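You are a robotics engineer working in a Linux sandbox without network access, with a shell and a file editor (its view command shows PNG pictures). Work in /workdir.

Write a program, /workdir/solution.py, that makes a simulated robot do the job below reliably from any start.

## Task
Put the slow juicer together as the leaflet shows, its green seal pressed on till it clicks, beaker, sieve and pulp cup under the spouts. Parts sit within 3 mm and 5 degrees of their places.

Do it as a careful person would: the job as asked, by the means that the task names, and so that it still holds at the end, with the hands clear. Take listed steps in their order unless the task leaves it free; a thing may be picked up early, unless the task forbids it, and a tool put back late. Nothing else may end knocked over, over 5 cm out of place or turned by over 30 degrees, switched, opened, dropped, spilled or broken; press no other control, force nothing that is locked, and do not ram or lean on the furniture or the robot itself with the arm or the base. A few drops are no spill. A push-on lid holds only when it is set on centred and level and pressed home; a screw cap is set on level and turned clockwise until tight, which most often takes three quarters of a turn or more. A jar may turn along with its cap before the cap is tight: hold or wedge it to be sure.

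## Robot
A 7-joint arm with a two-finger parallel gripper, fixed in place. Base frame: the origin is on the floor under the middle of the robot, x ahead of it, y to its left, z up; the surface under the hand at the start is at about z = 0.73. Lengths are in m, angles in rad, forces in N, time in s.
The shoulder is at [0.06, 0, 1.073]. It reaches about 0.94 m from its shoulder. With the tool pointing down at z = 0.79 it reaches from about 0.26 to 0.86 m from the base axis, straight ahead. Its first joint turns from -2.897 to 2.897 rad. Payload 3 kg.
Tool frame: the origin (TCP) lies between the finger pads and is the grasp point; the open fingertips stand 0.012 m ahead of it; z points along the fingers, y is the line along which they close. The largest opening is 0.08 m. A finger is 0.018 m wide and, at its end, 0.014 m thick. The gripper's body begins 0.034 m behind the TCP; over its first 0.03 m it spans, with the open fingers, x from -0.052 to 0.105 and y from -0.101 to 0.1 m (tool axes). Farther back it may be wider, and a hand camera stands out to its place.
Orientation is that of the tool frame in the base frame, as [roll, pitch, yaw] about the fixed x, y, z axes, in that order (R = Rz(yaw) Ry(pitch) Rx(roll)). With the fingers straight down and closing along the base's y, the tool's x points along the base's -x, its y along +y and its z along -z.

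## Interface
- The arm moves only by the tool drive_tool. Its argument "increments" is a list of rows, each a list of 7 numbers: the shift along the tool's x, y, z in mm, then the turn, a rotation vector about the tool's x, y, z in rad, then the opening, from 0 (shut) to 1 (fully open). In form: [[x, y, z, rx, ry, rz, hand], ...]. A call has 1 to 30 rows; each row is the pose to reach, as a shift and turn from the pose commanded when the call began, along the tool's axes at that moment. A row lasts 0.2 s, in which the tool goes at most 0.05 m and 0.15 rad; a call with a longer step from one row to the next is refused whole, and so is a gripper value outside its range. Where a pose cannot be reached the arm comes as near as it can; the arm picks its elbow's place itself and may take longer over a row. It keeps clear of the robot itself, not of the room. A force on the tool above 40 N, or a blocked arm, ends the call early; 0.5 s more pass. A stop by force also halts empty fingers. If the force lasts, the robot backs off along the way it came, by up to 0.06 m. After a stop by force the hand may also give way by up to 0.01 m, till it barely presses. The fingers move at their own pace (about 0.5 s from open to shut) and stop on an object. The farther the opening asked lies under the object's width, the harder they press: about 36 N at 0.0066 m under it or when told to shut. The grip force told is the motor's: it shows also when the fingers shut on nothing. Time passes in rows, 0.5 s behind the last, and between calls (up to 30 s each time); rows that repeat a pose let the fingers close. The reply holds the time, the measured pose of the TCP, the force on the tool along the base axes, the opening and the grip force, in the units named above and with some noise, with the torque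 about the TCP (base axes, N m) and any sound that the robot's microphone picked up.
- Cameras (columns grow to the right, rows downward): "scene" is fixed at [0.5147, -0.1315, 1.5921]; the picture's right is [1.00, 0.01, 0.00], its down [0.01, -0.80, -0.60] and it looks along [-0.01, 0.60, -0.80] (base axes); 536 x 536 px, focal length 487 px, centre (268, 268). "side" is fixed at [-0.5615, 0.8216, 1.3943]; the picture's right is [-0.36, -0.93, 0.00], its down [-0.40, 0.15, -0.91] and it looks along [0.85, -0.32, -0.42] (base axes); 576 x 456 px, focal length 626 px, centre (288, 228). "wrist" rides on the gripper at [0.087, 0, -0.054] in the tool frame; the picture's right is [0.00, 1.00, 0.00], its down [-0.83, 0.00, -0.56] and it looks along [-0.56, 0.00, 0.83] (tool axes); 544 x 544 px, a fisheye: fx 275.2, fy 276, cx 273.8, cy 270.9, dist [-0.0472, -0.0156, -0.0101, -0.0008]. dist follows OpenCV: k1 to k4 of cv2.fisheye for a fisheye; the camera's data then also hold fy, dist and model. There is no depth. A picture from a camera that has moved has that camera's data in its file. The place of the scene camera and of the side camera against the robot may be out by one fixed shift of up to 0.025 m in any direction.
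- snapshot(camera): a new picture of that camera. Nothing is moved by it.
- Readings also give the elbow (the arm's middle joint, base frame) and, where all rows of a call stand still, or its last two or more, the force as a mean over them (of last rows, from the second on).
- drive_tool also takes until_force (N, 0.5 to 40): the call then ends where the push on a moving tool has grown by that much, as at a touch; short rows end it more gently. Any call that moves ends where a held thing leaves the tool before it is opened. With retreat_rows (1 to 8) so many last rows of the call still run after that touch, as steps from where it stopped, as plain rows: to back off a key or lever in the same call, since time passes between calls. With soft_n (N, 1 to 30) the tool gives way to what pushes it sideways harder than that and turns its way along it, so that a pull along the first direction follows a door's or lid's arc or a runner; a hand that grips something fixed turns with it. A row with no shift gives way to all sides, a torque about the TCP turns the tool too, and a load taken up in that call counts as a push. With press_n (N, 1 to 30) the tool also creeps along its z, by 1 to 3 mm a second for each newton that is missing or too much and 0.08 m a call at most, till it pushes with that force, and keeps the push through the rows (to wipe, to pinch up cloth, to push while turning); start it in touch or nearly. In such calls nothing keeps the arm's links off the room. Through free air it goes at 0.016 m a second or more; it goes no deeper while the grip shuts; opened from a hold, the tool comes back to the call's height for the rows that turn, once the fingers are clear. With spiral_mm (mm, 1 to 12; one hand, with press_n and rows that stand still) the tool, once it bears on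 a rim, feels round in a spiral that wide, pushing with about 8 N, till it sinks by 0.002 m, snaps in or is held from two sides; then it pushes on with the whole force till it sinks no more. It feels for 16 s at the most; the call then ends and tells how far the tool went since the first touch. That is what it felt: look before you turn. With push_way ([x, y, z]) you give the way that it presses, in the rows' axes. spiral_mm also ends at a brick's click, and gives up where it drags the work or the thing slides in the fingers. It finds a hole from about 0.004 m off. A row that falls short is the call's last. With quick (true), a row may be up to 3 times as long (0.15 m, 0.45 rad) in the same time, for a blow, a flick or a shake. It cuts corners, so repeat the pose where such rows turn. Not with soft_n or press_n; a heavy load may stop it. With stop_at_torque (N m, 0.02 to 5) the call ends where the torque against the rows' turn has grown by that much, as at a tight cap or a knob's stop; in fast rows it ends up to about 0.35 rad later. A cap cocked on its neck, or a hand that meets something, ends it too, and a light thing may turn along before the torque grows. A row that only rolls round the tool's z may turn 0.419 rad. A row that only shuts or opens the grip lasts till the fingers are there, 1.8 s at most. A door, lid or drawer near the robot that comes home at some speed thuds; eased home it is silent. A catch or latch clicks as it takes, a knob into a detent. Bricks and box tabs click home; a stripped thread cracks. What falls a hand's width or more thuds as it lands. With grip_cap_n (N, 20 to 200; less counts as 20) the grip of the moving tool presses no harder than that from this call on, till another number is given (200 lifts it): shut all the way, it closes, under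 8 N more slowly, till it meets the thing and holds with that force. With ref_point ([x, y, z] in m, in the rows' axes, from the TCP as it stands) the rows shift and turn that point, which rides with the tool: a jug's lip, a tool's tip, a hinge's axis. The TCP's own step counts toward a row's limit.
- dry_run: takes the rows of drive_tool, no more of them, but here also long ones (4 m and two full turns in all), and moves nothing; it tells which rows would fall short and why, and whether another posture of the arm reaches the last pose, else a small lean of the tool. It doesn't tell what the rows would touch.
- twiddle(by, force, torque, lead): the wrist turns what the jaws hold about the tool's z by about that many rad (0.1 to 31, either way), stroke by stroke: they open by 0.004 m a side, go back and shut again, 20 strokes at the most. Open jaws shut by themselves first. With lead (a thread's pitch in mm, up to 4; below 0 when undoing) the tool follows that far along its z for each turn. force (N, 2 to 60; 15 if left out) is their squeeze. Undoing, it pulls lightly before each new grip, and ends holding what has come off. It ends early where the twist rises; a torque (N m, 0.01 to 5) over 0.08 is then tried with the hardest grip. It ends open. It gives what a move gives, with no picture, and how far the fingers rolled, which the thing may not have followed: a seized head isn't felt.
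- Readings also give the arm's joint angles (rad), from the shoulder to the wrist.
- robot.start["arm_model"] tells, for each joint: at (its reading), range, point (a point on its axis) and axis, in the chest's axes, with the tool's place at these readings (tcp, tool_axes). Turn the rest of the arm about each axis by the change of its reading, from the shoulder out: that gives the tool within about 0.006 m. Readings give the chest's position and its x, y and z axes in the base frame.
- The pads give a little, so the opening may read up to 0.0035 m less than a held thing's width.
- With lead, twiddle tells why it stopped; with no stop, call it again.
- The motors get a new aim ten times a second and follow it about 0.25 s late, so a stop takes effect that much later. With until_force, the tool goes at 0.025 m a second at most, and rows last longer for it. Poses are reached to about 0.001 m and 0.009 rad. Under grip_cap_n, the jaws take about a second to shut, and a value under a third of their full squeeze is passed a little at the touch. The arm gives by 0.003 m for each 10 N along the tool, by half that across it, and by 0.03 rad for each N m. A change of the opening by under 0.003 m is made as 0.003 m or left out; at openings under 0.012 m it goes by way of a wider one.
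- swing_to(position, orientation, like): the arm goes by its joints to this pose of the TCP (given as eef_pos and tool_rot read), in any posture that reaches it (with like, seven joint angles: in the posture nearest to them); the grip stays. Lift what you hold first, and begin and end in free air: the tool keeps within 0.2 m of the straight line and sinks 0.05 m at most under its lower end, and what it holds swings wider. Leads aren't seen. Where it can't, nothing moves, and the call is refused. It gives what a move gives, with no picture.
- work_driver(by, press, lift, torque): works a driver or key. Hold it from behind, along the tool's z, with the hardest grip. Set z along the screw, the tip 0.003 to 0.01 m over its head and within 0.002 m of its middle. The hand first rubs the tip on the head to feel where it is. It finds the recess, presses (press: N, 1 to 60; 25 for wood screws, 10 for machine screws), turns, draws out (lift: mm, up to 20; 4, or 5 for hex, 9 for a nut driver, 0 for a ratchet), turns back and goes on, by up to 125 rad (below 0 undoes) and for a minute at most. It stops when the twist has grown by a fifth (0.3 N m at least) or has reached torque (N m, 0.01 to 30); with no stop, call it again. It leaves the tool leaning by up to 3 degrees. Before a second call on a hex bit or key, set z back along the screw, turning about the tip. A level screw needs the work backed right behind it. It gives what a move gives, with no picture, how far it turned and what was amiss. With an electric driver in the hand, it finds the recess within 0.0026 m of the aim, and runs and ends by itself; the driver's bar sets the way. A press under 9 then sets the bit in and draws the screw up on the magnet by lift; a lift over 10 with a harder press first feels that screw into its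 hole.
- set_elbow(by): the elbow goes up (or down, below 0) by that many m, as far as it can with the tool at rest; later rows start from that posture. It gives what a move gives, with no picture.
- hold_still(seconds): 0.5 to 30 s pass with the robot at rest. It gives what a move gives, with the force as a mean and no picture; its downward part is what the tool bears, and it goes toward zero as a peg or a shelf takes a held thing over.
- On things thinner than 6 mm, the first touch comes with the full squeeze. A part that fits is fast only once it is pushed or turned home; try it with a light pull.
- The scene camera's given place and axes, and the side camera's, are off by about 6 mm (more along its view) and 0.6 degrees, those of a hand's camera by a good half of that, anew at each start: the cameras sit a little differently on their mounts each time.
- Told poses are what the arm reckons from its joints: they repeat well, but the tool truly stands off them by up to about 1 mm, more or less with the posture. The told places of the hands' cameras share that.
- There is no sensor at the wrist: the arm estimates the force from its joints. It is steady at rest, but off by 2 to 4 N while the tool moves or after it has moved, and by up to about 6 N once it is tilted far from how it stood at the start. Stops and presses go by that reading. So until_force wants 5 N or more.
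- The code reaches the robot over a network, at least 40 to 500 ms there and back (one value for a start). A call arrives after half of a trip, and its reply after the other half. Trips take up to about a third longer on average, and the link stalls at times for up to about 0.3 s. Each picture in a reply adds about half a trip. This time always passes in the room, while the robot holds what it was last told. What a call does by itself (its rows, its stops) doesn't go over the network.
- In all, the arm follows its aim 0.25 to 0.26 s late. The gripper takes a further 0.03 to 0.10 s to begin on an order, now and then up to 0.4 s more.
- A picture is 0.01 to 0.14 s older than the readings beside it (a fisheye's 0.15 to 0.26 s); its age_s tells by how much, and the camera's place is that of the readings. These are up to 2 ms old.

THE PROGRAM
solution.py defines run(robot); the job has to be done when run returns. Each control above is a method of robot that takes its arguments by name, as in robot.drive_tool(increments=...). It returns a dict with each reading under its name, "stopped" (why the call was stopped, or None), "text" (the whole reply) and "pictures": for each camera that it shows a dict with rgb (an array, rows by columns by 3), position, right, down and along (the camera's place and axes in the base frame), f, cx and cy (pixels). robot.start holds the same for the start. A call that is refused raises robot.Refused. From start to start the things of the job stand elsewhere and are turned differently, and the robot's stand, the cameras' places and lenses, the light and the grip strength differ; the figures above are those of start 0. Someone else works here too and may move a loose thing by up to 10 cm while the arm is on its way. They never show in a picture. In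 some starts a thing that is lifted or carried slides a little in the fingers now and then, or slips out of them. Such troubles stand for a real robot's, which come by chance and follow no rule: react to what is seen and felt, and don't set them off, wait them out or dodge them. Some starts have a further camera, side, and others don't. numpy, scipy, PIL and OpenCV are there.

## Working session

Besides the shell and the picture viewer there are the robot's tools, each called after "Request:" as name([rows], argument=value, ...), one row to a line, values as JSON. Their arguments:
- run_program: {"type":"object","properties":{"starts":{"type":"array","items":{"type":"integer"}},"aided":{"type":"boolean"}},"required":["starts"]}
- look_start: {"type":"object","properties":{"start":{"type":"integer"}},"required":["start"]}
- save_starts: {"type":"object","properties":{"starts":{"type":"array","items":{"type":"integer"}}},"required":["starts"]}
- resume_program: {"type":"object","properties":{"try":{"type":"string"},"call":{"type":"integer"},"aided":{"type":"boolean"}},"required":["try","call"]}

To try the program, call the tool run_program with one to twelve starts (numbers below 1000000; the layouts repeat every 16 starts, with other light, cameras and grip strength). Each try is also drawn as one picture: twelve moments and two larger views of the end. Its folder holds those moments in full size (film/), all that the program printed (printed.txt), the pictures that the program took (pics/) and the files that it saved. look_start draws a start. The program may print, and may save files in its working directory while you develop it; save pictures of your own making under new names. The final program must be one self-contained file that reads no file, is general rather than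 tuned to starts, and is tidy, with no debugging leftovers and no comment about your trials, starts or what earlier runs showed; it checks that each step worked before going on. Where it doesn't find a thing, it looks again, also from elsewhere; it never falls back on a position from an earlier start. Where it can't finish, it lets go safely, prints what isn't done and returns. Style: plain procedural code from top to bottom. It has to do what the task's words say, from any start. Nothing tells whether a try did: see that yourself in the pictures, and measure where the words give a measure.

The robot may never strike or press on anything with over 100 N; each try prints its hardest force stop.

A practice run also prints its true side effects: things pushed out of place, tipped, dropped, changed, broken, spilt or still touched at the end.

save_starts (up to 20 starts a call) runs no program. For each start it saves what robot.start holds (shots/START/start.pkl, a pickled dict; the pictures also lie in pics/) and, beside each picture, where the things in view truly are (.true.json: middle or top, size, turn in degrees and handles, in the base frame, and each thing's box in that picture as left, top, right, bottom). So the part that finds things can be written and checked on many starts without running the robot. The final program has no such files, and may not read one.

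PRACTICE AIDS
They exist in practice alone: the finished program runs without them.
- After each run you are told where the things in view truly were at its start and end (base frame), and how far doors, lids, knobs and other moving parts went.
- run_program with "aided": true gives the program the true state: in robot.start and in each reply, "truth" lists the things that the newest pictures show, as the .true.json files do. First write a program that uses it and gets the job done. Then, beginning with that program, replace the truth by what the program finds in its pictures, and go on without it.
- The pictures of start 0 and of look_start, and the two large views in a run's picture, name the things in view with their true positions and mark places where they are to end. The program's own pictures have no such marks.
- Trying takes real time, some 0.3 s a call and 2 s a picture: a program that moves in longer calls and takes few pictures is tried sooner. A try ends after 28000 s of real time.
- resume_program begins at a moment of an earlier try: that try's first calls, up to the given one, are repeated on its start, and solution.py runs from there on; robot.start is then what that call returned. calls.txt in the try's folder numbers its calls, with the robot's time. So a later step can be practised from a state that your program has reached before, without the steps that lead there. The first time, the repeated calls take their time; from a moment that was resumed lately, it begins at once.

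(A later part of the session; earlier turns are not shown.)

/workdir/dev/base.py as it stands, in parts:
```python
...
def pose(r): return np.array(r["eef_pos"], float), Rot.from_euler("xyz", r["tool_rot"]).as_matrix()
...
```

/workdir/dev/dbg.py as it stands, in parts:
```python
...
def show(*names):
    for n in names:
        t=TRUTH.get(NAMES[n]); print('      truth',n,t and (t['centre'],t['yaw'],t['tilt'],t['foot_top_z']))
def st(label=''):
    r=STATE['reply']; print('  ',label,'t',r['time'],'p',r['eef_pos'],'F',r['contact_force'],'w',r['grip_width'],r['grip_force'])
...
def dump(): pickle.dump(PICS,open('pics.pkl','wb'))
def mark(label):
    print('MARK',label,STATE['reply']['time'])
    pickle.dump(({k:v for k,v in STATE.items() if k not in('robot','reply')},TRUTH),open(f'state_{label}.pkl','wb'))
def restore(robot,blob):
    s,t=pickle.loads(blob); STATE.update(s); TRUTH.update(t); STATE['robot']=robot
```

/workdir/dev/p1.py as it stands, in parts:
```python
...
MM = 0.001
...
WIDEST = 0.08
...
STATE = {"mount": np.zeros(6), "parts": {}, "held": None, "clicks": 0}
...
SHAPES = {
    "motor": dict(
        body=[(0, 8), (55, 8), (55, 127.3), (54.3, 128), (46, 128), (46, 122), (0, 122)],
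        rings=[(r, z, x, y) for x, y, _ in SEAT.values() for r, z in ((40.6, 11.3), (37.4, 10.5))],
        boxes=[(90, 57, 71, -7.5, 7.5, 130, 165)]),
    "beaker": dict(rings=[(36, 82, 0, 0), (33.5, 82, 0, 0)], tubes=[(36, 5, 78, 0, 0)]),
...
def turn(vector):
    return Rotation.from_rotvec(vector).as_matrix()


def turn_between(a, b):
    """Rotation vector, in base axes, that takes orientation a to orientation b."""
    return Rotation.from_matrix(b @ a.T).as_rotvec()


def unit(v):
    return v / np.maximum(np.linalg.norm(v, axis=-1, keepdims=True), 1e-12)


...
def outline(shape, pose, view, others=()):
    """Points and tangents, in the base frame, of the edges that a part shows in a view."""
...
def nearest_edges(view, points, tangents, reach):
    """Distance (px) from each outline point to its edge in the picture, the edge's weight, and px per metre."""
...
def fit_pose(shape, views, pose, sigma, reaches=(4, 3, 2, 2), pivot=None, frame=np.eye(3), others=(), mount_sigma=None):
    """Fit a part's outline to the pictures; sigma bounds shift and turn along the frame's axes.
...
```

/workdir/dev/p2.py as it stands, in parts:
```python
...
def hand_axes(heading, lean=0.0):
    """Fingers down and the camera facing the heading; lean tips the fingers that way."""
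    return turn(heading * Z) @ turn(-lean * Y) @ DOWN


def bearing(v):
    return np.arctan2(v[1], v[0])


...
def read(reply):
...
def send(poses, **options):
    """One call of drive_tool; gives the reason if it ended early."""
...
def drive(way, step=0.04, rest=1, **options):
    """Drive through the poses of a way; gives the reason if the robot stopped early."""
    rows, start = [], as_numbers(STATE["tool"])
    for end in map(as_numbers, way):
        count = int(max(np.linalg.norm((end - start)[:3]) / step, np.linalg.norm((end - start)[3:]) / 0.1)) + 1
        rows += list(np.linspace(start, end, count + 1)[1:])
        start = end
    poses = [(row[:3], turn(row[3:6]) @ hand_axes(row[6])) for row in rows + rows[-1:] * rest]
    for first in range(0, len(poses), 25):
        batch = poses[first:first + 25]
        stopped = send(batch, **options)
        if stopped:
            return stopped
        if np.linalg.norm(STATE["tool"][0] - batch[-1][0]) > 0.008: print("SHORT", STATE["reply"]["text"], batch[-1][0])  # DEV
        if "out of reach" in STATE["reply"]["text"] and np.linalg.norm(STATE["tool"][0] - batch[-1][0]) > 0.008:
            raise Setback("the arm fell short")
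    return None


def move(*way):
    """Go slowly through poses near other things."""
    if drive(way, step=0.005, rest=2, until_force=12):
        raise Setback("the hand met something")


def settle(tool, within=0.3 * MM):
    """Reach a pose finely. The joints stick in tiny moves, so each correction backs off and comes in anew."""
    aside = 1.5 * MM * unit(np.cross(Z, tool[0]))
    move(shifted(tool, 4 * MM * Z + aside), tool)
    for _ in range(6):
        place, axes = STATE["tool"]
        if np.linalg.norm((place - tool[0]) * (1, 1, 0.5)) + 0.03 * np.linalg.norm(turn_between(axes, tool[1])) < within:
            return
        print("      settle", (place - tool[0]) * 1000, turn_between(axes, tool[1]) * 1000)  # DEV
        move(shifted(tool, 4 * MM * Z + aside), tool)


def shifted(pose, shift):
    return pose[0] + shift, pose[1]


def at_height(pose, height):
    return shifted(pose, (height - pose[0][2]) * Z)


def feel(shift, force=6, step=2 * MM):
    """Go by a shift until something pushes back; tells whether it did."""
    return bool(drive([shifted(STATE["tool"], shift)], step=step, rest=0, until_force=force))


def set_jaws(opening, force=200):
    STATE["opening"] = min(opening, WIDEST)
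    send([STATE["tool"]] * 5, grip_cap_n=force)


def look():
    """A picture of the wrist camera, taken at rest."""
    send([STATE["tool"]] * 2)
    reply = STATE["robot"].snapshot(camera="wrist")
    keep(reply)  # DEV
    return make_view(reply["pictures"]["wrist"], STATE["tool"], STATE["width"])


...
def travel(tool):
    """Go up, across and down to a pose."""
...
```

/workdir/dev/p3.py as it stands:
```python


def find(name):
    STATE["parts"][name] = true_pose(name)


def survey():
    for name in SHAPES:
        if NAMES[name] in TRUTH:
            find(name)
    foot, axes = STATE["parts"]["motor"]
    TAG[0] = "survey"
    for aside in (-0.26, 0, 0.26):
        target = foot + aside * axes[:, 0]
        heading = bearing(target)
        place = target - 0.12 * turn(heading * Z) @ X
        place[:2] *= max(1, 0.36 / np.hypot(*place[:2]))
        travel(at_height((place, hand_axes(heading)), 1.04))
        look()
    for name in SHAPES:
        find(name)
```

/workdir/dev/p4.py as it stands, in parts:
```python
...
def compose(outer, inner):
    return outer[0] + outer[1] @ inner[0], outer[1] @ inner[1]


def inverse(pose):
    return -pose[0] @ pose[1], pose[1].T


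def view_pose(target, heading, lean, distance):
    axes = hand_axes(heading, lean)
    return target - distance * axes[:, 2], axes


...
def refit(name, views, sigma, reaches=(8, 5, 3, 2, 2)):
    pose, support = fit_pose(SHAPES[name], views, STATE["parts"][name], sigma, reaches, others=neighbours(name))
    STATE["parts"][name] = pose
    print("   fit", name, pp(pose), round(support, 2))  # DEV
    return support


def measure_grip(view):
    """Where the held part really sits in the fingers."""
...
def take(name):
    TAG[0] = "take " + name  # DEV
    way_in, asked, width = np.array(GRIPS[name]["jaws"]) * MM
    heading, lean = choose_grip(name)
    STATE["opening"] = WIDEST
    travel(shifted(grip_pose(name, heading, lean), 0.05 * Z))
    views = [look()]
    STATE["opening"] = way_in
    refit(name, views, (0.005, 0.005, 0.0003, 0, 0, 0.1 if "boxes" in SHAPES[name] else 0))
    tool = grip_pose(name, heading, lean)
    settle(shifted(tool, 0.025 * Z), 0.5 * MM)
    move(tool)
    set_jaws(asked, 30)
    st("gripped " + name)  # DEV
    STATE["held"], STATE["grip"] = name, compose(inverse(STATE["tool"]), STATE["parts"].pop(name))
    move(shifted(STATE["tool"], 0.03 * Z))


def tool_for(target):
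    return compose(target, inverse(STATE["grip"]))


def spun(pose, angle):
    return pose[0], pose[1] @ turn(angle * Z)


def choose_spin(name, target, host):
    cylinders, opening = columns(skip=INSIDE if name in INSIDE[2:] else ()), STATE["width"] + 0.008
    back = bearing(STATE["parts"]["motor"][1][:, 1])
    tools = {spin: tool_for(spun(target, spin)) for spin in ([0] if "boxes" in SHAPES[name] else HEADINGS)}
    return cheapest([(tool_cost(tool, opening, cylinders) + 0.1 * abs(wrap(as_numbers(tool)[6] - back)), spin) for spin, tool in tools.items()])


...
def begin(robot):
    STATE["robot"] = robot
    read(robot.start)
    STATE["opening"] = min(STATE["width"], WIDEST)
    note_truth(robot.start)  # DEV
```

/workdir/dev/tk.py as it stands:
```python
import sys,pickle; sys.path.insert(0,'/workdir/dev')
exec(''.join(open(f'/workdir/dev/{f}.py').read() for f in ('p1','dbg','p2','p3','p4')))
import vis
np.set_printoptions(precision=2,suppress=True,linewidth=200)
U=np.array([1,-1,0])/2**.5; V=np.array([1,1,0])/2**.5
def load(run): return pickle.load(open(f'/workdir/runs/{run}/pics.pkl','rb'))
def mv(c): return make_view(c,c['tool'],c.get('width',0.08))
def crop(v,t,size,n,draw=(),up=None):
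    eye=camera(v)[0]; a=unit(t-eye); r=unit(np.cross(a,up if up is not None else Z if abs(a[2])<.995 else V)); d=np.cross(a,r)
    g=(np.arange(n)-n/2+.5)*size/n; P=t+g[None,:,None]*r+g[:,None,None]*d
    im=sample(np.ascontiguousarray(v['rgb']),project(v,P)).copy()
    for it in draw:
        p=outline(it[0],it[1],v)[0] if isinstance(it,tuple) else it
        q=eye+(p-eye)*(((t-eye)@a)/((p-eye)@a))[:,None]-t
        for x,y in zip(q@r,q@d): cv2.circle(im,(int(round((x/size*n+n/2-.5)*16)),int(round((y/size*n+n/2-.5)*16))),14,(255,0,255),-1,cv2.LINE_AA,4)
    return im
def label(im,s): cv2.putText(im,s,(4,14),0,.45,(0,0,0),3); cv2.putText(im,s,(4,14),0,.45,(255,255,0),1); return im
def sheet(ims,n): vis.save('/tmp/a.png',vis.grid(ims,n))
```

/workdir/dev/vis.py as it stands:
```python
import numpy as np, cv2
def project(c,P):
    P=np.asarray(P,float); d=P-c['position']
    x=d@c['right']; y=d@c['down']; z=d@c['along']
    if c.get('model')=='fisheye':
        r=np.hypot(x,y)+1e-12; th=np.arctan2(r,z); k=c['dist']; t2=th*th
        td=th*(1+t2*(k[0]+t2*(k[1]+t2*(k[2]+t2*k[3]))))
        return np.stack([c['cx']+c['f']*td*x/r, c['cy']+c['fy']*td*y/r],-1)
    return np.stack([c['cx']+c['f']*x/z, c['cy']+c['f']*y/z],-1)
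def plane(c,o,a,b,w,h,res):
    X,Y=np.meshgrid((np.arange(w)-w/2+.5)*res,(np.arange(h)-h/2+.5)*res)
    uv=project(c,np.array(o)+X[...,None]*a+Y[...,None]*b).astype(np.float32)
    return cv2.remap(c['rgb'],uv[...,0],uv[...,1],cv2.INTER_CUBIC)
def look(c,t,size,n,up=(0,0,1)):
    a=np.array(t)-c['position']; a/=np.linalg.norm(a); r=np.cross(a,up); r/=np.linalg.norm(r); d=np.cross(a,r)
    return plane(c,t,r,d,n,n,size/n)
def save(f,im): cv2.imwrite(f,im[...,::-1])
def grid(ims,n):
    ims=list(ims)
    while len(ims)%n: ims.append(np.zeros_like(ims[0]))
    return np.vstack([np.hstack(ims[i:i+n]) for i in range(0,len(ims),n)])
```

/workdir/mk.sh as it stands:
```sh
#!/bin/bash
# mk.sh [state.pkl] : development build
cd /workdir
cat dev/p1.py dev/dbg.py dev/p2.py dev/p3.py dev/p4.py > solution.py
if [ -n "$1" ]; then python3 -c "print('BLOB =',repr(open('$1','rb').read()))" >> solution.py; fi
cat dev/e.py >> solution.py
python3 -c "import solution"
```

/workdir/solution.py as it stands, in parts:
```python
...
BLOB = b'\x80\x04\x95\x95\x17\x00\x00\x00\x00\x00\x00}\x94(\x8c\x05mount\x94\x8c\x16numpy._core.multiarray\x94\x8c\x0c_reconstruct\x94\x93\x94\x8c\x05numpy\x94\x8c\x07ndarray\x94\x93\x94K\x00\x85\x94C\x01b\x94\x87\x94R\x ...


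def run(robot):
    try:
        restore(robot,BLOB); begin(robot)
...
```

Request:
resume_program(try="016_start13", call=207, aided=true)

```text
start 13: the program ran to its end; ended at 380 s after 22 calls; force stops 0; side effects: sj seal is still touched; picture: runs/018_start13/film.png
truly, at the start (base frame, m): juicer motor middle [0.427, 0.357, 0.812], turned -45.0 degrees; juicer bowl middle [0.147, 0.486, 0.774], turned -45.0 degrees; wiper frame middle [0.207, 0.606, 0.762], turned -45.0 degrees; juicer strainer middle [0.322, 0.54, 0.765], turned -45.0 degrees; auger middle [0.581, 0.021, 0.771], turned -45.0 degrees; chute lid middle [0.5, 0.123, 0.781], turned -45.0 degrees; fruit pusher middle [0.713, 0.153, 0.773], turned -172.0 degrees; spout stopper middle [0.181, 0.346, 0.745], turned 173.0 degrees; juice beaker middle [0.568, 0.224, 0.775], turned -45.0 degrees; pulp cup middle [0.646, 0.093, 0.775], turned -147.0 degrees; froth sieve middle [0.67, 0.27, 0.747], turned 41.0 degrees; green seal middle [0.346, 0.717, 0.734], turned 33.0 degrees; left draining tray middle [0.224, 0.532, 0.736], turned -45.0 degrees; right draining tray middle [0.603, 0.153, 0.736], turned -45.0 degrees; juicer leaflet middle [0.761, 0.651, 1.033], turned -46.0 degrees
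truly, at the end (base frame, m): juicer motor middle [0.427, 0.357, 0.812], turned -45.0 degrees; juicer bowl middle [0.441, 0.368, 0.892], turned -44.0 degrees; wiper frame middle [0.207, 0.606, 0.762], turned -45.0 degrees; juicer strainer middle [0.322, 0.54, 0.765], turned -45.0 degrees; auger middle [0.581, 0.02, 0.771], turned -45.0 degrees; chute lid middle [0.5, 0.123, 0.781], turned -45.0 degrees; fruit pusher middle [0.713, 0.153, 0.773], turned -172.0 degrees; spout stopper middle [0.181, 0.346, 0.745], turned 173.0 degrees; juice beaker middle [0.337, 0.382, 0.779], turned -85.0 degrees; pulp cup middle [0.456, 0.266, 0.779], turned -105.0 degrees; froth sieve middle [0.337, 0.382, 0.817], turned -5.0 degrees; green seal middle [0.438, 0.365, 0.915], turned 33.0 degrees; right draining tray middle [0.603, 0.153, 0.736], turned -45.0 degrees; left draining tray middle [0.224, 0.532, 0.736], turned -45.0 degrees; juicer leaflet middle [0.761, 0.651, 1.033], turned -46.0 degrees
truly, parts that move: coffee mill drawer slides from 0 (shut) to 70 (open) mm: -0 at the start, -0 to -0 on the way, -0 at the end
      settle [ 0.3125 -0.0882 -0.2026] [-4.6595  2.4136  1.8015]
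      settle [ 0.0125 -0.1882  0.0974] [-4.6595  2.4136  1.8015]
      settle [ 0.1125  0.3118 -0.2026] [ 6.0725 -3.8291  1.7999]
      settle [ 0.0125 -0.1882  0.4974] [2.5452 5.3665 1.8111]
      settle [-0.2875  0.3118 -0.2026] [-3.2591 -6.0697  3.8121]
      settle [-0.0875 -0.0882 -0.0026] [ 2.5211  5.3779 -7.1889]
   around t 359.6 p [0.3462, 0.7162, 0.7464] F [1.4, -0.7, 0.4] w 0.044 0.0
   gripped t 362.9 p [0.3462, 0.7163, 0.7466] F [0.9, -0.1, 1.8] w 0.0313 1.0
[ 0.0557  0.5099 16.7019]
   lifted t 366.7 p [0.3458, 0.7169, 0.7766] F [3.0, -1.2, -1.2] w 0.0313 0.9
      truth seal ([0.346, 0.717, 0.764], 33.0, 0, [0.76, 0.769])
   grip seal [-0.4734  0.1243 16.9546] [ 0.8846 -1.2576  0.    ] 0.44
      truth seal ([0.438, 0.366, 0.935], 33.0, 1, [0.93, 0.939])
   hover t 375.6 p [0.4376, 0.3652, 0.9469] F [0.1, -0.4, -0.4] w 0.0313 1.1
   grip seal [-2.1038 -0.0054 18.3532] [ 1.0497 -2.2375  0.    ] 0.59
   low t 379.1 p [0.4377, 0.3649, 0.927] F [1.1, -1.8, 0.1] w 0.0313 1.1
   grip seal [-3.5912 -0.3053 19.4484] [ 1.2936 -3.4451  0.    ] 0.74
MARK hover 379.1
```

```bash
cd /workdir; cat > /tmp/c.py <<'E'
exec(open('/workdir/dev/tk.py').read())
P=load('018_start13'); print([(i,c['name']) for i,c in enumerate(P)])
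STATE['mount']=P[-1]['mount']
G=P[2]['grip']; ims=[]
for i in range(5):
    v=mv(P[i]); pose=compose(v['tool'],G) if i>0 else P[0]['parts']['seal']
    ims.append(crop(v,pose[0]+.005*Z,.055,500,[(SHAPES['seal'],pose)]))
sheet(ims,3)
for i in range(1,5):
    v=mv(P[i]); best=[]
    for sx in (1,1.02,1.04,1.06,1.08):
      for sy in (.88,.9,.92,.94,.96,1):
        p,R=compose(v['tool'],G); T=v['tool'][1]; R=T@np.diag([sx,sy,1])@T.T@R
        q,s=fit_pose(SHAPES['seal'],[v],(p,R),(.002,.002,.0001,0,0,0),(3,2,2),frame=T)
        pts,tg=outline(SHAPES['seal'],q,v); o,w,_=nearest_edges(v,pts,tg,2)
        best.append((float(np.sum(w*np.minimum(o*o,1))/w.sum()),sx,sy,((q[0]-v['tool'][0])@T*1000).round(2).tolist()))
    print(i,sorted(best)[:2])
E
python3 /tmp/c.py; tail -2 runs/018_start13/calls.txt
```

```text
[(0, 'seal'), (1, 'seal'), (2, 'seal'), (3, 'seal'), (4, 'seal')]
1 [(0.3273487120430126, 1.02, 0.92, [-0.3, -0.47, 16.7]), (0.3770291428743401, 1, 0.92, [-0.16, -0.48, 16.69])]
2 [(0.3838311827437239, 1.02, 0.92, [-0.42, -0.96, 16.7]), (0.4051715830489412, 1.02, 0.9, [-0.32, -0.88, 16.69])]
3 [(0.380118368586493, 1.02, 0.92, [-0.28, -0.47, 16.71]), (0.38684661493455513, 1, 0.92, [-0.07, -0.48, 16.7])]
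4 [(0.33707859699365916, 1.02, 0.92, [-0.25, -0.52, 16.71]), (0.3897503868901951, 1.04, 0.92, [-0.44, -0.51, 16.71])]
228 379.1 s drive_tool
229 379.3 s snapshot
```

View /tmp/a.png

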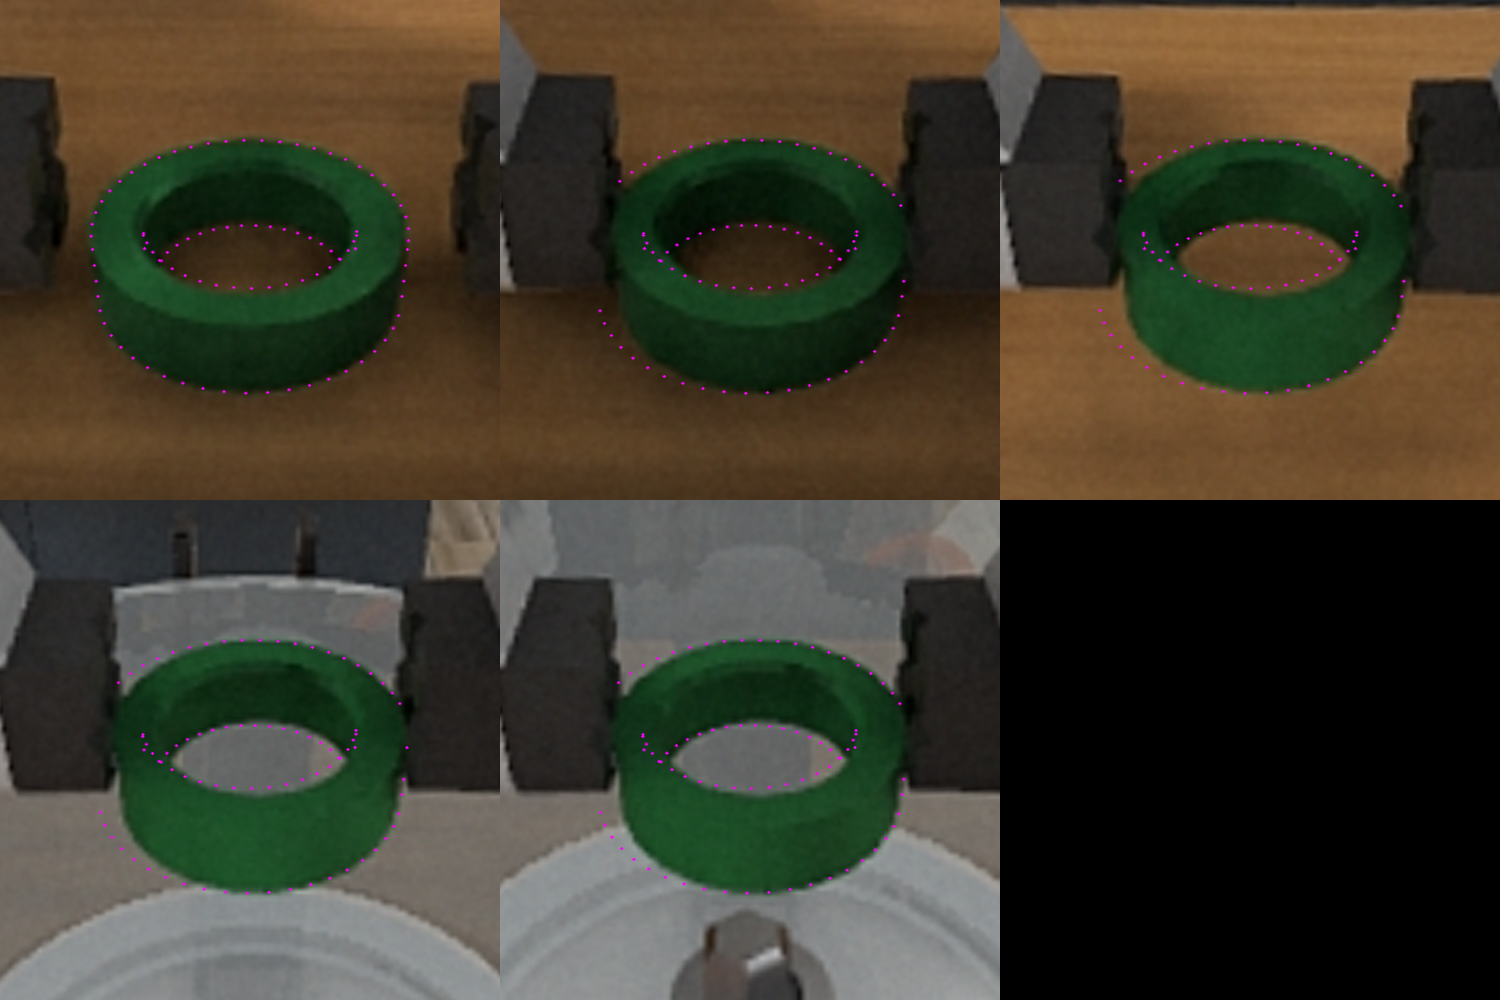

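```bash
cd /workdir; python3 - <<'E'
s=open('dev/p2.py').read()
a=s.index('def settle('); b=s.index('def shifted')
s=s[:a]+'''def settle(tool, point=np.zeros(3), within=0.3 * MM):
    """Bring a point that rides with the tool finely to where a pose has it.
    The joints stick in tiny moves, so each correction backs off and comes in anew."""
    goal, back = tool[0] + tool[1] @ point, 4 * MM * Z + 1.5 * MM * unit(np.cross(Z, tool[0]))
    for _ in range(8):
        move(shifted(tool, back), tool)
        place, axes = STATE["tool"]
        error = goal - place - axes @ point
        print("      settle", (error * 1000).round(2), (turn_between(axes, tool[1]) * 1000).round(0))  # DEV
        if np.linalg.norm(error * (1, 1, 0.4)) < within:
            return
        tool = place + error, axes


'''+s[b:]
open('dev/p2.py','w').write(s)
s=open('dev/p4.py').read()
s=s.replace('settle(shifted(tool, 0.025 * Z), 0.5 * MM)','settle(shifted(tool, 0.025 * Z), within=0.5 * MM)')
open('dev/p4.py','w').write(s)
E
cat > dev/e.py <<'E'


def seal_state():
    move(at_height(STATE['tool'],.95)); v=look(); show('seal')
def run(robot):
    try:
        restore(robot,BLOB); begin(robot); STATE['opening']=.031; TAG[0]='drop'
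        DX,DY,H=0,0,0.8940
        pt=np.array([-.2,-.5,16.7])*MM; axes=hand_axes(np.radians(45))
        goal=STATE['parts']['bowl'][0]+axes@(DX,DY,0)*MM
        settle(at_height((goal-axes@pt,axes),H),pt,.15*MM); st('low'); look(); show('seal'); st('low')
        STATE['held']=None
        set_jaws(.040); st('open'); seal_state()
        mark('dropped')
    finally:
        dump()
E
./mk.sh runs/018_start13/state_hover.pkl
```

```text
(no output)
```

Request:
resume_program(try="018_start13", call=228, aided=true)

```text
start 13: the program ran to its end; ended at 397 s after 12 calls; force stops 0; side effects: none; picture: runs/019_start13/film.png
truly, at the start (base frame, m): juicer motor middle [0.427, 0.357, 0.812], turned -45.0 degrees; juicer bowl middle [0.147, 0.486, 0.774], turned -45.0 degrees; wiper frame middle [0.207, 0.606, 0.762], turned -45.0 degrees; juicer strainer middle [0.322, 0.54, 0.765], turned -45.0 degrees; auger middle [0.581, 0.021, 0.771], turned -45.0 degrees; chute lid middle [0.5, 0.123, 0.781], turned -45.0 degrees; fruit pusher middle [0.713, 0.153, 0.773], turned -172.0 degrees; spout stopper middle [0.181, 0.346, 0.745], turned 173.0 degrees; juice beaker middle [0.568, 0.224, 0.775], turned -45.0 degrees; pulp cup middle [0.646, 0.093, 0.775], turned -147.0 degrees; froth sieve middle [0.67, 0.27, 0.747], turned 41.0 degrees; green seal middle [0.346, 0.717, 0.734], turned 33.0 degrees; left draining tray middle [0.224, 0.532, 0.736], turned -45.0 degrees; right draining tray middle [0.603, 0.153, 0.736], turned -45.0 degrees; juicer leaflet middle [0.761, 0.651, 1.033], turned -46.0 degrees
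truly, at the end (base frame, m): juicer motor middle [0.427, 0.357, 0.812], turned -45.0 degrees; juicer bowl middle [0.441, 0.368, 0.892], turned -44.0 degrees; wiper frame middle [0.207, 0.606, 0.762], turned -45.0 degrees; juicer strainer middle [0.322, 0.54, 0.765], turned -45.0 degrees; auger middle [0.581, 0.02, 0.771], turned -45.0 degrees; chute lid middle [0.5, 0.123, 0.781], turned -45.0 degrees; fruit pusher middle [0.713, 0.153, 0.773], turned -172.0 degrees; spout stopper middle [0.181, 0.346, 0.745], turned 173.0 degrees; juice beaker middle [0.337, 0.382, 0.779], turned -85.0 degrees; pulp cup middle [0.456, 0.266, 0.779], turned -105.0 degrees; froth sieve middle [0.337, 0.382, 0.817], turned -5.0 degrees; green seal middle [0.438, 0.365, 0.873], turned 30.0 degrees; right draining tray middle [0.603, 0.153, 0.736], turned -45.0 degrees; left draining tray middle [0.224, 0.532, 0.736], turned -45.0 degrees; juicer leaflet middle [0.761, 0.651, 1.033], turned -46.0 degrees
truly, parts that move: coffee mill drawer slides from 0 (shut) to 70 (open) mm: -0 at the start, -0 to -0 on the way, -0 at the end
      settle [-0.45 -0.07  0.2 ] [-2.  1.  4.]
      settle [ 0.95 -0.47  0.3 ] [0. 0. 0.]
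      settle [-0.15  0.53 -0.2 ] [0. 0. 0.]
      settle [ 0.05 -0.77 -0.3 ] [0. 0. 0.]
      settle [-0.15  0.23  0.6 ] [0. 0. 0.]
      settle [0.05 0.13 0.1 ] [0. 0. 0.]
   low t 389.1 p [0.4374, 0.365, 0.8939] F [1.3, -0.3, 0.3] w 0.0332 9.9
      truth seal ([0.438, 0.365, 0.882], 33.0, 0, [0.877, 0.887])
   low t 390.2 p [0.4374, 0.365, 0.8939] F [1.6, -0.4, 0.4] w 0.0332 9.2
   open t 392.4 p [0.4374, 0.365, 0.8939] F [1.5, -0.6, 0.2] w 0.0403 0.1
      truth seal ([0.438, 0.365, 0.873], 30.0, 12, [0.864, 0.883])
MARK dropped 397.0
```

```bash
cd /workdir; cat > dev/e.py <<'E'


def see_seal():
    B=STATE['parts']['bowl']; v=look(); show('seal')
    pose,s=fit_pose(SHAPES['seal'],[v],STATE['parts'].get('seal',shifted(B,.016*Z)),(.001,.001,.004,.2,.2,0),(8,5,3,2,2)); STATE['parts']['seal']=pose
    print('   seal',(pose[0]-B[0])*1000,'up',pose[1][:,2],round(s,2)); return pose
def run(robot):
    try:
        restore(robot,BLOB); begin(robot); TAG[0]='press'
        up=see_seal()[1][:,2]
        take('pusher'); measure_grip(look())
        mark('pusher')
        B=STATE['parts']['bowl']
        high=bearing(-up)
        for k,a in enumerate((0,np.pi,0,np.pi)):
            d=turn((high+a)*Z)@X
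            target=(B[0]+d*.029+.035*Z,turn(0*Z))
            spin=choose_spin('seal',target,'bowl')
            tool=tool_for(spun(target,spin))
            travel(tool)
            feel(-.025*Z,6); st('touch at %.1f'%((compose(STATE['tool'],STATE['grip'])[0]-B[0])[2]*1000))
            send([STATE['tool']]*15,press_n=20); st('pressed to %.1f'%((compose(STATE['tool'],STATE['grip'])[0]-B[0])[2]*1000))
            move(shifted(STATE['tool'],.02*Z)); look(); show('seal')
            if STATE['clicks']: break
    finally:
        dump()
E
./mk.sh runs/019_start13/state_dropped.pkl; tail -2 runs/019_start13/calls.txt
```

```text
239 397.0 s drive_tool
240 397.3 s snapshot
```

Request:
resume_program(try="019_start13", call=239, aided=true)

```text
start 13: the program ran to its end; ended at 489 s after 43 calls; force stops 0; side effects: sj pusher is still touched; picture: runs/020_start13/film.png
truly, at the start (base frame, m): juicer motor middle [0.427, 0.357, 0.812], turned -45.0 degrees; juicer bowl middle [0.147, 0.486, 0.774], turned -45.0 degrees; wiper frame middle [0.207, 0.606, 0.762], turned -45.0 degrees; juicer strainer middle [0.322, 0.54, 0.765], turned -45.0 degrees; auger middle [0.581, 0.021, 0.771], turned -45.0 degrees; chute lid middle [0.5, 0.123, 0.781], turned -45.0 degrees; fruit pusher middle [0.713, 0.153, 0.773], turned -172.0 degrees; spout stopper middle [0.181, 0.346, 0.745], turned 173.0 degrees; juice beaker middle [0.568, 0.224, 0.775], turned -45.0 degrees; pulp cup middle [0.646, 0.093, 0.775], turned -147.0 degrees; froth sieve middle [0.67, 0.27, 0.747], turned 41.0 degrees; green seal middle [0.346, 0.717, 0.734], turned 33.0 degrees; left draining tray middle [0.224, 0.532, 0.736], turned -45.0 degrees; right draining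 tray middle [0.603, 0.153, 0.736], turned -45.0 degrees; juicer leaflet middle [0.761, 0.651, 1.033], turned -46.0 degrees
truly, at the end (base frame, m): juicer motor middle [0.427, 0.357, 0.812], turned -45.0 degrees; juicer bowl middle [0.44, 0.368, 0.892], turned -44.0 degrees; wiper frame middle [0.207, 0.606, 0.762], turned -45.0 degrees; juicer strainer middle [0.322, 0.54, 0.765], turned -45.0 degrees; auger middle [0.581, 0.02, 0.771], turned -45.0 degrees; chute lid middle [0.5, 0.123, 0.781], turned -45.0 degrees; fruit pusher middle [0.435, 0.336, 0.921], turned -179.0 degrees; spout stopper middle [0.181, 0.346, 0.745], turned 173.0 degrees; juice beaker middle [0.337, 0.382, 0.779], turned -85.0 degrees; pulp cup middle [0.456, 0.266, 0.779], turned -105.0 degrees; froth sieve middle [0.337, 0.382, 0.817], turned -5.0 degrees; green seal middle [0.437, 0.365, 0.868], turned 30.0 degrees; right draining tray middle [0.603, 0.153, 0.736], turned -45.0 degrees; left draining tray middle [0.224, 0.532, 0.736], turned -45.0 degrees; juicer leaflet middle [0.761, 0.651, 1.033], turned -46.0 degrees
ouch at 19.3 t 449.8 p [0.435, 0.3356, 0.9502] F [1.7, -1.5, 0.7] w 0.0425 30.8
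   pressed to 18.4 t 453.5 p [0.4355, 0.3358, 0.9493] F [0.2, -3.8, 19.5] w 0.0425 30.4
SHORT time: 455.6
eef_pos: [0.4347, 0.3356, 0.9597]
tool_rot: [3.133, -0.014, -2.442]
contact_force: [0.4, -1.3, -1.9]
mean force: [0.39, -1.16, -2.13]
torque: [0.01, 0.08, 0.01]
grip_width: 0.0425
grip_force: 30.0
joint angles: [1.072, 0.03, -0.344, 2.344, 0.028, 0.784, 0.009]
elbow: [0.126, 0.0629, 1.3859]
joints allow a turn about the tool's z of: [1.92, -3.491]
chest position: [-0.0001, -0.0001, 1.0728]
chest axes: [[1.0, 0.0, 0.0], [0.0, 1.0, 0.0], [0.0, 0.0, 1.0]] [0.4355 0.3358 0.9693]
      truth seal ([0.438, 0.366, 0.868], 26.0, 0, [0.864, 0.873])
      stop 465.8 stopped in row 11: the force on the tool changed by as much as was asked; the commanded po [0.4388, 0.3939, 0.9503] [0.7, -1.2, 2.0]
   touch at 19.4 t 465.8 p [0.4388, 0.3939, 0.9503] F [0.7, -1.2, 2.0] w 0.0425 30.4
   pressed to 18.1 t 469.5 p [0.4399, 0.3959, 0.949] F [2.4, 1.9, 16.9] w 0.0425 30.9
SHORT time: 471.6
eef_pos: [0.4384, 0.3932, 0.9587]
tool_rot: [3.128, -0.007, -2.44]
contact_force: [0.9, 0.7, -1.7]
mean force: [0.67, 0.35, -1.85]
torque: [-0.1, 0.07, -0.07]
grip_width: 0.0425
grip_force: 30.4
joint angles: [1.047, 0.145, -0.25, 2.199, 0.068, 0.808, 0.052]
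elbow: [0.14, 0.098, 1.3741]
joints allow a turn about the tool's z of: [2.094, -3.665]
chest position: [-0.0001, -0.0001, 1.0728]
chest axes: [[1.0, 0.0, 0.0], [0.0, 1.0, 0.0], [0.0, 0.0, 1.0]] [0.4399 0.3959 0.969 ]
      truth seal ([0.437, 0.365, 0.868], 30.0, 0, [0.864, 0.873])
      stop 481.7 stopped in row 11: the force on the tool changed by as much as was asked; the commanded po [0.4354, 0.336, 0.9507] [1.6, -0.5, 2.3]
   touch at 19.8 t 481.7 p [0.4354, 0.336, 0.9507] F [1.6, -0.5, 2.3] w 0.0425 30.8
   pressed to 18.9 t 485.4 p [0.4368, 0.3363, 0.9498] F [-1.2, -2.9, 21.9] w 0.0425 30.5
SHORT time: 487.5
eef_pos: [0.4351, 0.3356, 0.9599]
tool_rot: [3.128, -0.014, -2.442]
contact_force: [0.4, -1.5, -1.3]
mean force: [0.49, -1.35, -1.35]
torque: [0.19, -0.1, 0.07]
grip_width: 0.0425
grip_force: 30.5
joint angles: [0.969, 0.03, -0.243, 2.344, 0.03, 0.782, 0.005]
elbow: [0.1271, 0.0629, 1.3859]
joints allow a turn about the tool's z of: [1.92, -3.491]
chest position: [-0.0001, -0.0001, 1.0728]
chest axes: [[1.0, 0.0, 0.0], [0.0, 1.0, 0.0], [0.0, 0.0, 1.0]] [0.4368 0.3363 0.9698]
      truth seal ([0.437, 0.365, 0.868], 30.0, 0, [0.864, 0.873])
```

```bash
cd /workdir; grep -v -E "^(eef_pos|tool_rot|contact_force|mean force|torque|grip_|joint|elbow|chest)" runs/020_start13/printed.txt | head -20; sed -i 's/print("SHORT", STATE\["reply"\]\["text"\], batch\[-1\]\[0\])/print("SHORT", STATE["tool"][0], batch[-1][0])/' dev/p2.py; cat > /tmp/c.py <<'E'
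exec(open('/workdir/dev/tk.py').read())
P=load('020_start13'); print([(i,c['name']) for i,c in enumerate(P)])
STATE['mount']=P[-1]['mount']; B=P[-1]['parts']['bowl']
sheet([crop(mv(P[i]),B[0]+.018*Z,.07,500) for i in (0,3,4,5,6)],3)
E
python3 /tmp/c.py; tail -22 runs/020_start13/calls.txt | tr '\n' ';'
```

```text
      truth seal ([0.438, 0.365, 0.873], 30.0, 12, [0.864, 0.883])
   seal [ 0.1146  0.321  16.7418] up [-0.0097 -0.1414  0.9899] 0.76
   fit pusher [712.0197 151.8324 733.8853] tilt [ 0. -0.] yaw -172.0 0.44
      settle [-0.08 -0.67  0.09] [-0. -0.  5.]
      settle [ 0.52  0.73 -0.21] [0. 0. 0.]
      settle [-0.18 -0.37 -0.31] [0. 0. 0.]
   gripped pusher t 418.9 p [0.7127, 0.1521, 0.8119] F [0.3, -0.3, -0.3] w 0.0425 30.9
   grip pusher [-2.4163 -1.3745 79.3401] [ 0.6754 -0.5563  0.    ] 0.78
MARK pusher 422.4
      stop 433.6 stopped in row 12: the force on the tool changed by as much as was asked; the commanded po [0.4395, 0.3935, 0.9501] [0.1, -1.0, 0.0]
   touch at 19.2 t 433.6 p [0.4395, 0.3935, 0.9501] F [0.1, -1.0, 0.0] w 0.0425 30.5
   pressed to 18.3 t 437.3 p [0.4408, 0.3951, 0.9492] F [0.3, 0.8, 19.6] w 0.0425 30.8
SHORT time: 439.4
      truth seal ([0.437, 0.365, 0.868], 29.0, 0, [0.864, 0.873])
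      stop 449.8 stopped in row 12: the force on the tool changed by as much as was asked; the commanded po [0.435, 0.3356, 0.9502] [1.7, -1.5, 0.7]
   touch at 19.3 t 449.8 p [0.435, 0.3356, 0.9502] F [1.7, -1.5, 0.7] w 0.0425 30.8
   pressed to 18.4 t 453.5 p [0.4355, 0.3358, 0.9493] F [0.2, -3.8, 19.5] w 0.0425 30.4
SHORT time: 455.6
      truth seal ([0.438, 0.366, 0.868], 26.0, 0, [0.864, 0.873])
      stop 465.8 stopped in row 11: the force on the tool changed by as much as was asked; the commanded po [0.4388, 0.3939, 0.9503] [0.7, -1.2, 2.0]
[(0, 'press'), (1, 'take pusher'), (2, 'take pusher'), (3, 'take pusher'), (4, 'take pusher'), (5, 'take pusher'), (6, 'take pusher')]
261 440.7 s snapshot;262 442.5 s drive_tool;263 446.8 s drive_tool;264 449.8 s drive_tool;265 453.5 s drive_tool;266 455.6 s drive_tool;267 456.7 s drive_tool;268 456.9 s snapshot;269 458.8 s drive_tool;270 462.8 s drive_tool;271 465.8 s drive_tool;272 469.5 s drive_tool;273 471.6 s drive_tool;274 472.7 s drive_tool;275 472.9 s snapshot;276 474.7 s drive_tool;277 478.8 s drive_tool;278 481.7 s drive_tool;279 485.4 s drive_tool;280 487.5 s drive_tool;281 488.6 s drive_tool;282 488.8 s snapshot;
```

View /tmp/a.png

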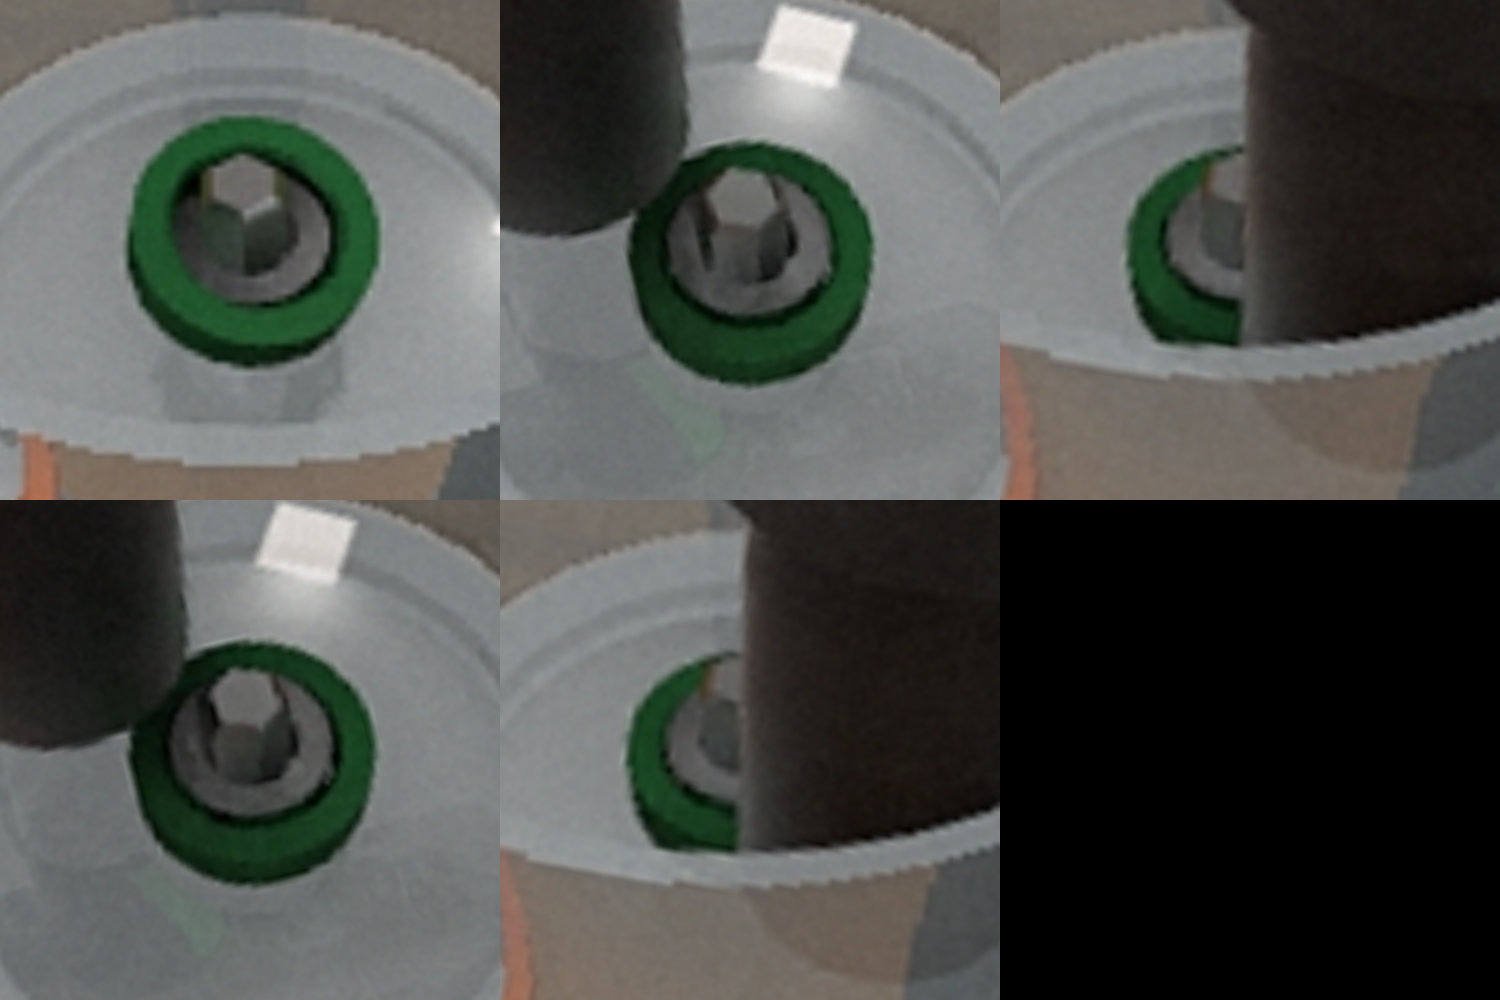

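```bash
cd /workdir; cat > dev/e.py <<'E'


def run(robot):
    try:
        restore(robot,BLOB); begin(robot); TAG[0]='press'; STATE['opening']=0
        STATE['grip']=(np.array([-.8,-.7,78])*MM,STATE['grip'][1])
        B=STATE['parts']['bowl']
        h=lambda: (compose(STATE['tool'],STATE['grip'])[0]-B[0])*1000
        set_jaws(0,200)
        for k in (0,):
            feel(-.025*Z,6); st('touch at %s'%h())
            for i in range(14):
                r=send([shifted(STATE['tool'],-.001*Z)]*3); print(h().round(1),STATE['reply']['contact_force'],STATE['reply']['torque'])
                if r or STATE['clicks'] or STATE['reply']['contact_force'][2]>36: break
            move(shifted(STATE['tool'],.03*Z)); look(); show('seal')
    finally:
        dump()
E
./mk.sh runs/020_start13/state_pusher.pkl
```

```text
(no output)
```

Request:
resume_program(try="020_start13", call=260, aided=true)

```text
start 13: the program ran to its end; ended at 466 s after 19 calls; force stops 0; side effects: sj pusher is still touched; picture: runs/021_start13/film.png
truly, at the start (base frame, m): juicer motor middle [0.427, 0.357, 0.812], turned -45.0 degrees; juicer bowl middle [0.147, 0.486, 0.774], turned -45.0 degrees; wiper frame middle [0.207, 0.606, 0.762], turned -45.0 degrees; juicer strainer middle [0.322, 0.54, 0.765], turned -45.0 degrees; auger middle [0.581, 0.021, 0.771], turned -45.0 degrees; chute lid middle [0.5, 0.123, 0.781], turned -45.0 degrees; fruit pusher middle [0.713, 0.153, 0.773], turned -172.0 degrees; spout stopper middle [0.181, 0.346, 0.745], turned 173.0 degrees; juice beaker middle [0.568, 0.224, 0.775], turned -45.0 degrees; pulp cup middle [0.646, 0.093, 0.775], turned -147.0 degrees; froth sieve middle [0.67, 0.27, 0.747], turned 41.0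 degrees; green seal middle [0.346, 0.717, 0.734], turned 33.0 degrees; left draining tray middle [0.224, 0.532, 0.736], turned -45.0 degrees; right draining tray middle [0.603, 0.153, 0.736], turned -45.0 degrees; juicer leaflet middle [0.761, 0.651, 1.033], turned -46.0 degrees
truly, at the end (base frame, m): juicer motor middle [0.427, 0.357, 0.812], turned -45.0 degrees; juicer bowl middle [0.44, 0.368, 0.892], turned -44.0 degrees; wiper frame middle [0.207, 0.606, 0.762], turned -45.0 degrees; juicer strainer middle [0.322, 0.54, 0.765], turned -45.0 degrees; auger middle [0.581, 0.02, 0.771], turned -45.0 degrees; chute lid middle [0.5, 0.123, 0.781], turned -45.0 degrees; fruit pusher middle [0.44, 0.394, 0.927], turned -175.0 degrees; spout stopper middle [0.181, 0.346, 0.745], turned 173.0 degrees; juice beaker middle [0.337, 0.382, 0.779], turned -85.0 degrees; pulp cup middle [0.456, 0.266, 0.779], turned -105.0 degrees; froth sieve middle [0.337, 0.382, 0.817], turned -5.0 degrees; green seal middle [0.437, 0.365, 0.868], turned 27.0 degrees; left draining tray middle [0.224, 0.532, 0.736], turned -45.0 degrees; right draining tray middle [0.603, 0.153, 0.736], turned -45.0 degrees; juicer leaflet middle [0.761, 0.651, 1.033], turned -46.0 degrees
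      stop 444.2 stopped in row 7: the force on the tool changed by as much as was asked; the commanded pos [0.439, 0.3935, 0.9503] [2.1, -0.6, 0.3]
   touch at [ 1.274  28.9123 20.742 ] t 444.2 p [0.439, 0.3935, 0.9503] F [2.1, -0.6, 0.3] w 0.0425 30.5
[ 1.4 28.9 20.5] [2.0, -0.5, 2.3] [-0.09, 0.15, 0.15]
[ 1.5 28.8 20.4] [1.2, -0.1, 4.9] [0.01, 0.18, 0.15]
[ 1.6 28.8 20.2] [0.8, -0.6, 6.8] [-0.17, 0.13, 0.13]
[ 2.  29.2 20.1] [0.8, -0.4, 6.7] [-0.17, 0.12, 0.13]
[ 1.8 29.3 20.1] [1.5, -0.9, 8.6] [-0.2, 0.06, 0.13]
[ 2.2 29.2 20.1] [0.7, 0.3, 11.8] [-0.22, 0.24, 0.13]
[ 2.2 29.4 20. ] [0.8, -0.3, 13.4] [-0.2, 0.15, 0.15]
[ 2.4 29.5 20. ] [0.7, 0.0, 15.2] [-0.21, 0.16, 0.15]
[ 2.7 29.6 19.9] [0.3, -0.1, 17.2] [-0.27, 0.16, 0.16]
[ 2.9 29.7 19.8] [0.3, 0.5, 19.0] [-0.36, 0.17, 0.16]
[ 2.9 30.  19.8] [1.1, 0.5, 20.8] [-0.4, 0.11, 0.18]
[ 3.  30.6 19.8] [1.3, 0.5, 22.8] [-0.43, 0.12, 0.18]
[ 3.3 30.7 19.7] [0.9, 1.5, 24.7] [-0.38, 0.16, 0.17]
[ 4.1 32.6 19.1] [0.5, 2.6, 24.1] [-0.22, -0.06, 0.15]
SHORT [0.4393 0.393  0.9663] [0.441  0.3968 0.9786]
      truth seal ([0.437, 0.365, 0.868], 27.0, 0, [0.864, 0.873])
```

```bash
cd /workdir; cat > dev/e.py <<'E'


def run(robot):
    try:
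        restore(robot,BLOB); begin(robot); TAG[0]='press'; STATE['opening']=0
        STATE['grip']=(np.array([-.8,-.7,78])*MM,STATE['grip'][1])
        B=STATE['parts']['bowl']
        h=lambda: (compose(STATE['tool'],STATE['grip'])[0]-B[0])*1000
        feel(-.025*Z,6); st('touch at %s'%h()); look(); show('seal')
        send([shifted(STATE['tool'],-.007*Z)]*3); st('%s'%h()); look(); show('seal')
        send([shifted(STATE['tool'],.01*Z)]*3); move(shifted(STATE['tool'],.03*Z))
        tool=tool_for((np.array([.713,.153,.734]),np.eye(3))); tool=(tool[0],hand_axes(np.radians(45)))
        travel(shifted(tool,.01*Z)); feel(-.02*Z); set_jaws(.064); STATE['parts']['pusher']=compose(STATE['tool'],STATE['grip']); STATE['held']=None
        move(shifted(STATE['tool'],.03*Z))
        TAG[0]='auger'; views=[]; STATE['opening']=WIDEST
        for hd in (135,45):
            travel(view_pose(STATE['parts']['auger'][0]+.075*Z,np.radians(hd),0,.04)); views.append(look())
        refit('auger',views,(.005,.005,.0003,0,0,0)); show('auger')
        STATE['opening']=.04
        settle((STATE['parts']['auger'][0]+.073*Z,hand_axes(np.radians(45)))); set_jaws(0,200); st('gripped')
        STATE["held"], STATE["grip"] = 'auger', compose(inverse(STATE["tool"]), STATE["parts"].pop('auger')); print(STATE['grip'][0]*1000)
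        travel((B[0]+.165*Z,hand_axes(np.radians(45)))); G=STATE['grip']; measure_grip(look()); show('auger'); st()
        STATE['grip']=G
        mark('auger')
    finally:
        dump()
E
./mk.sh runs/020_start13/state_pusher.pkl
```

```text
(no output)
```

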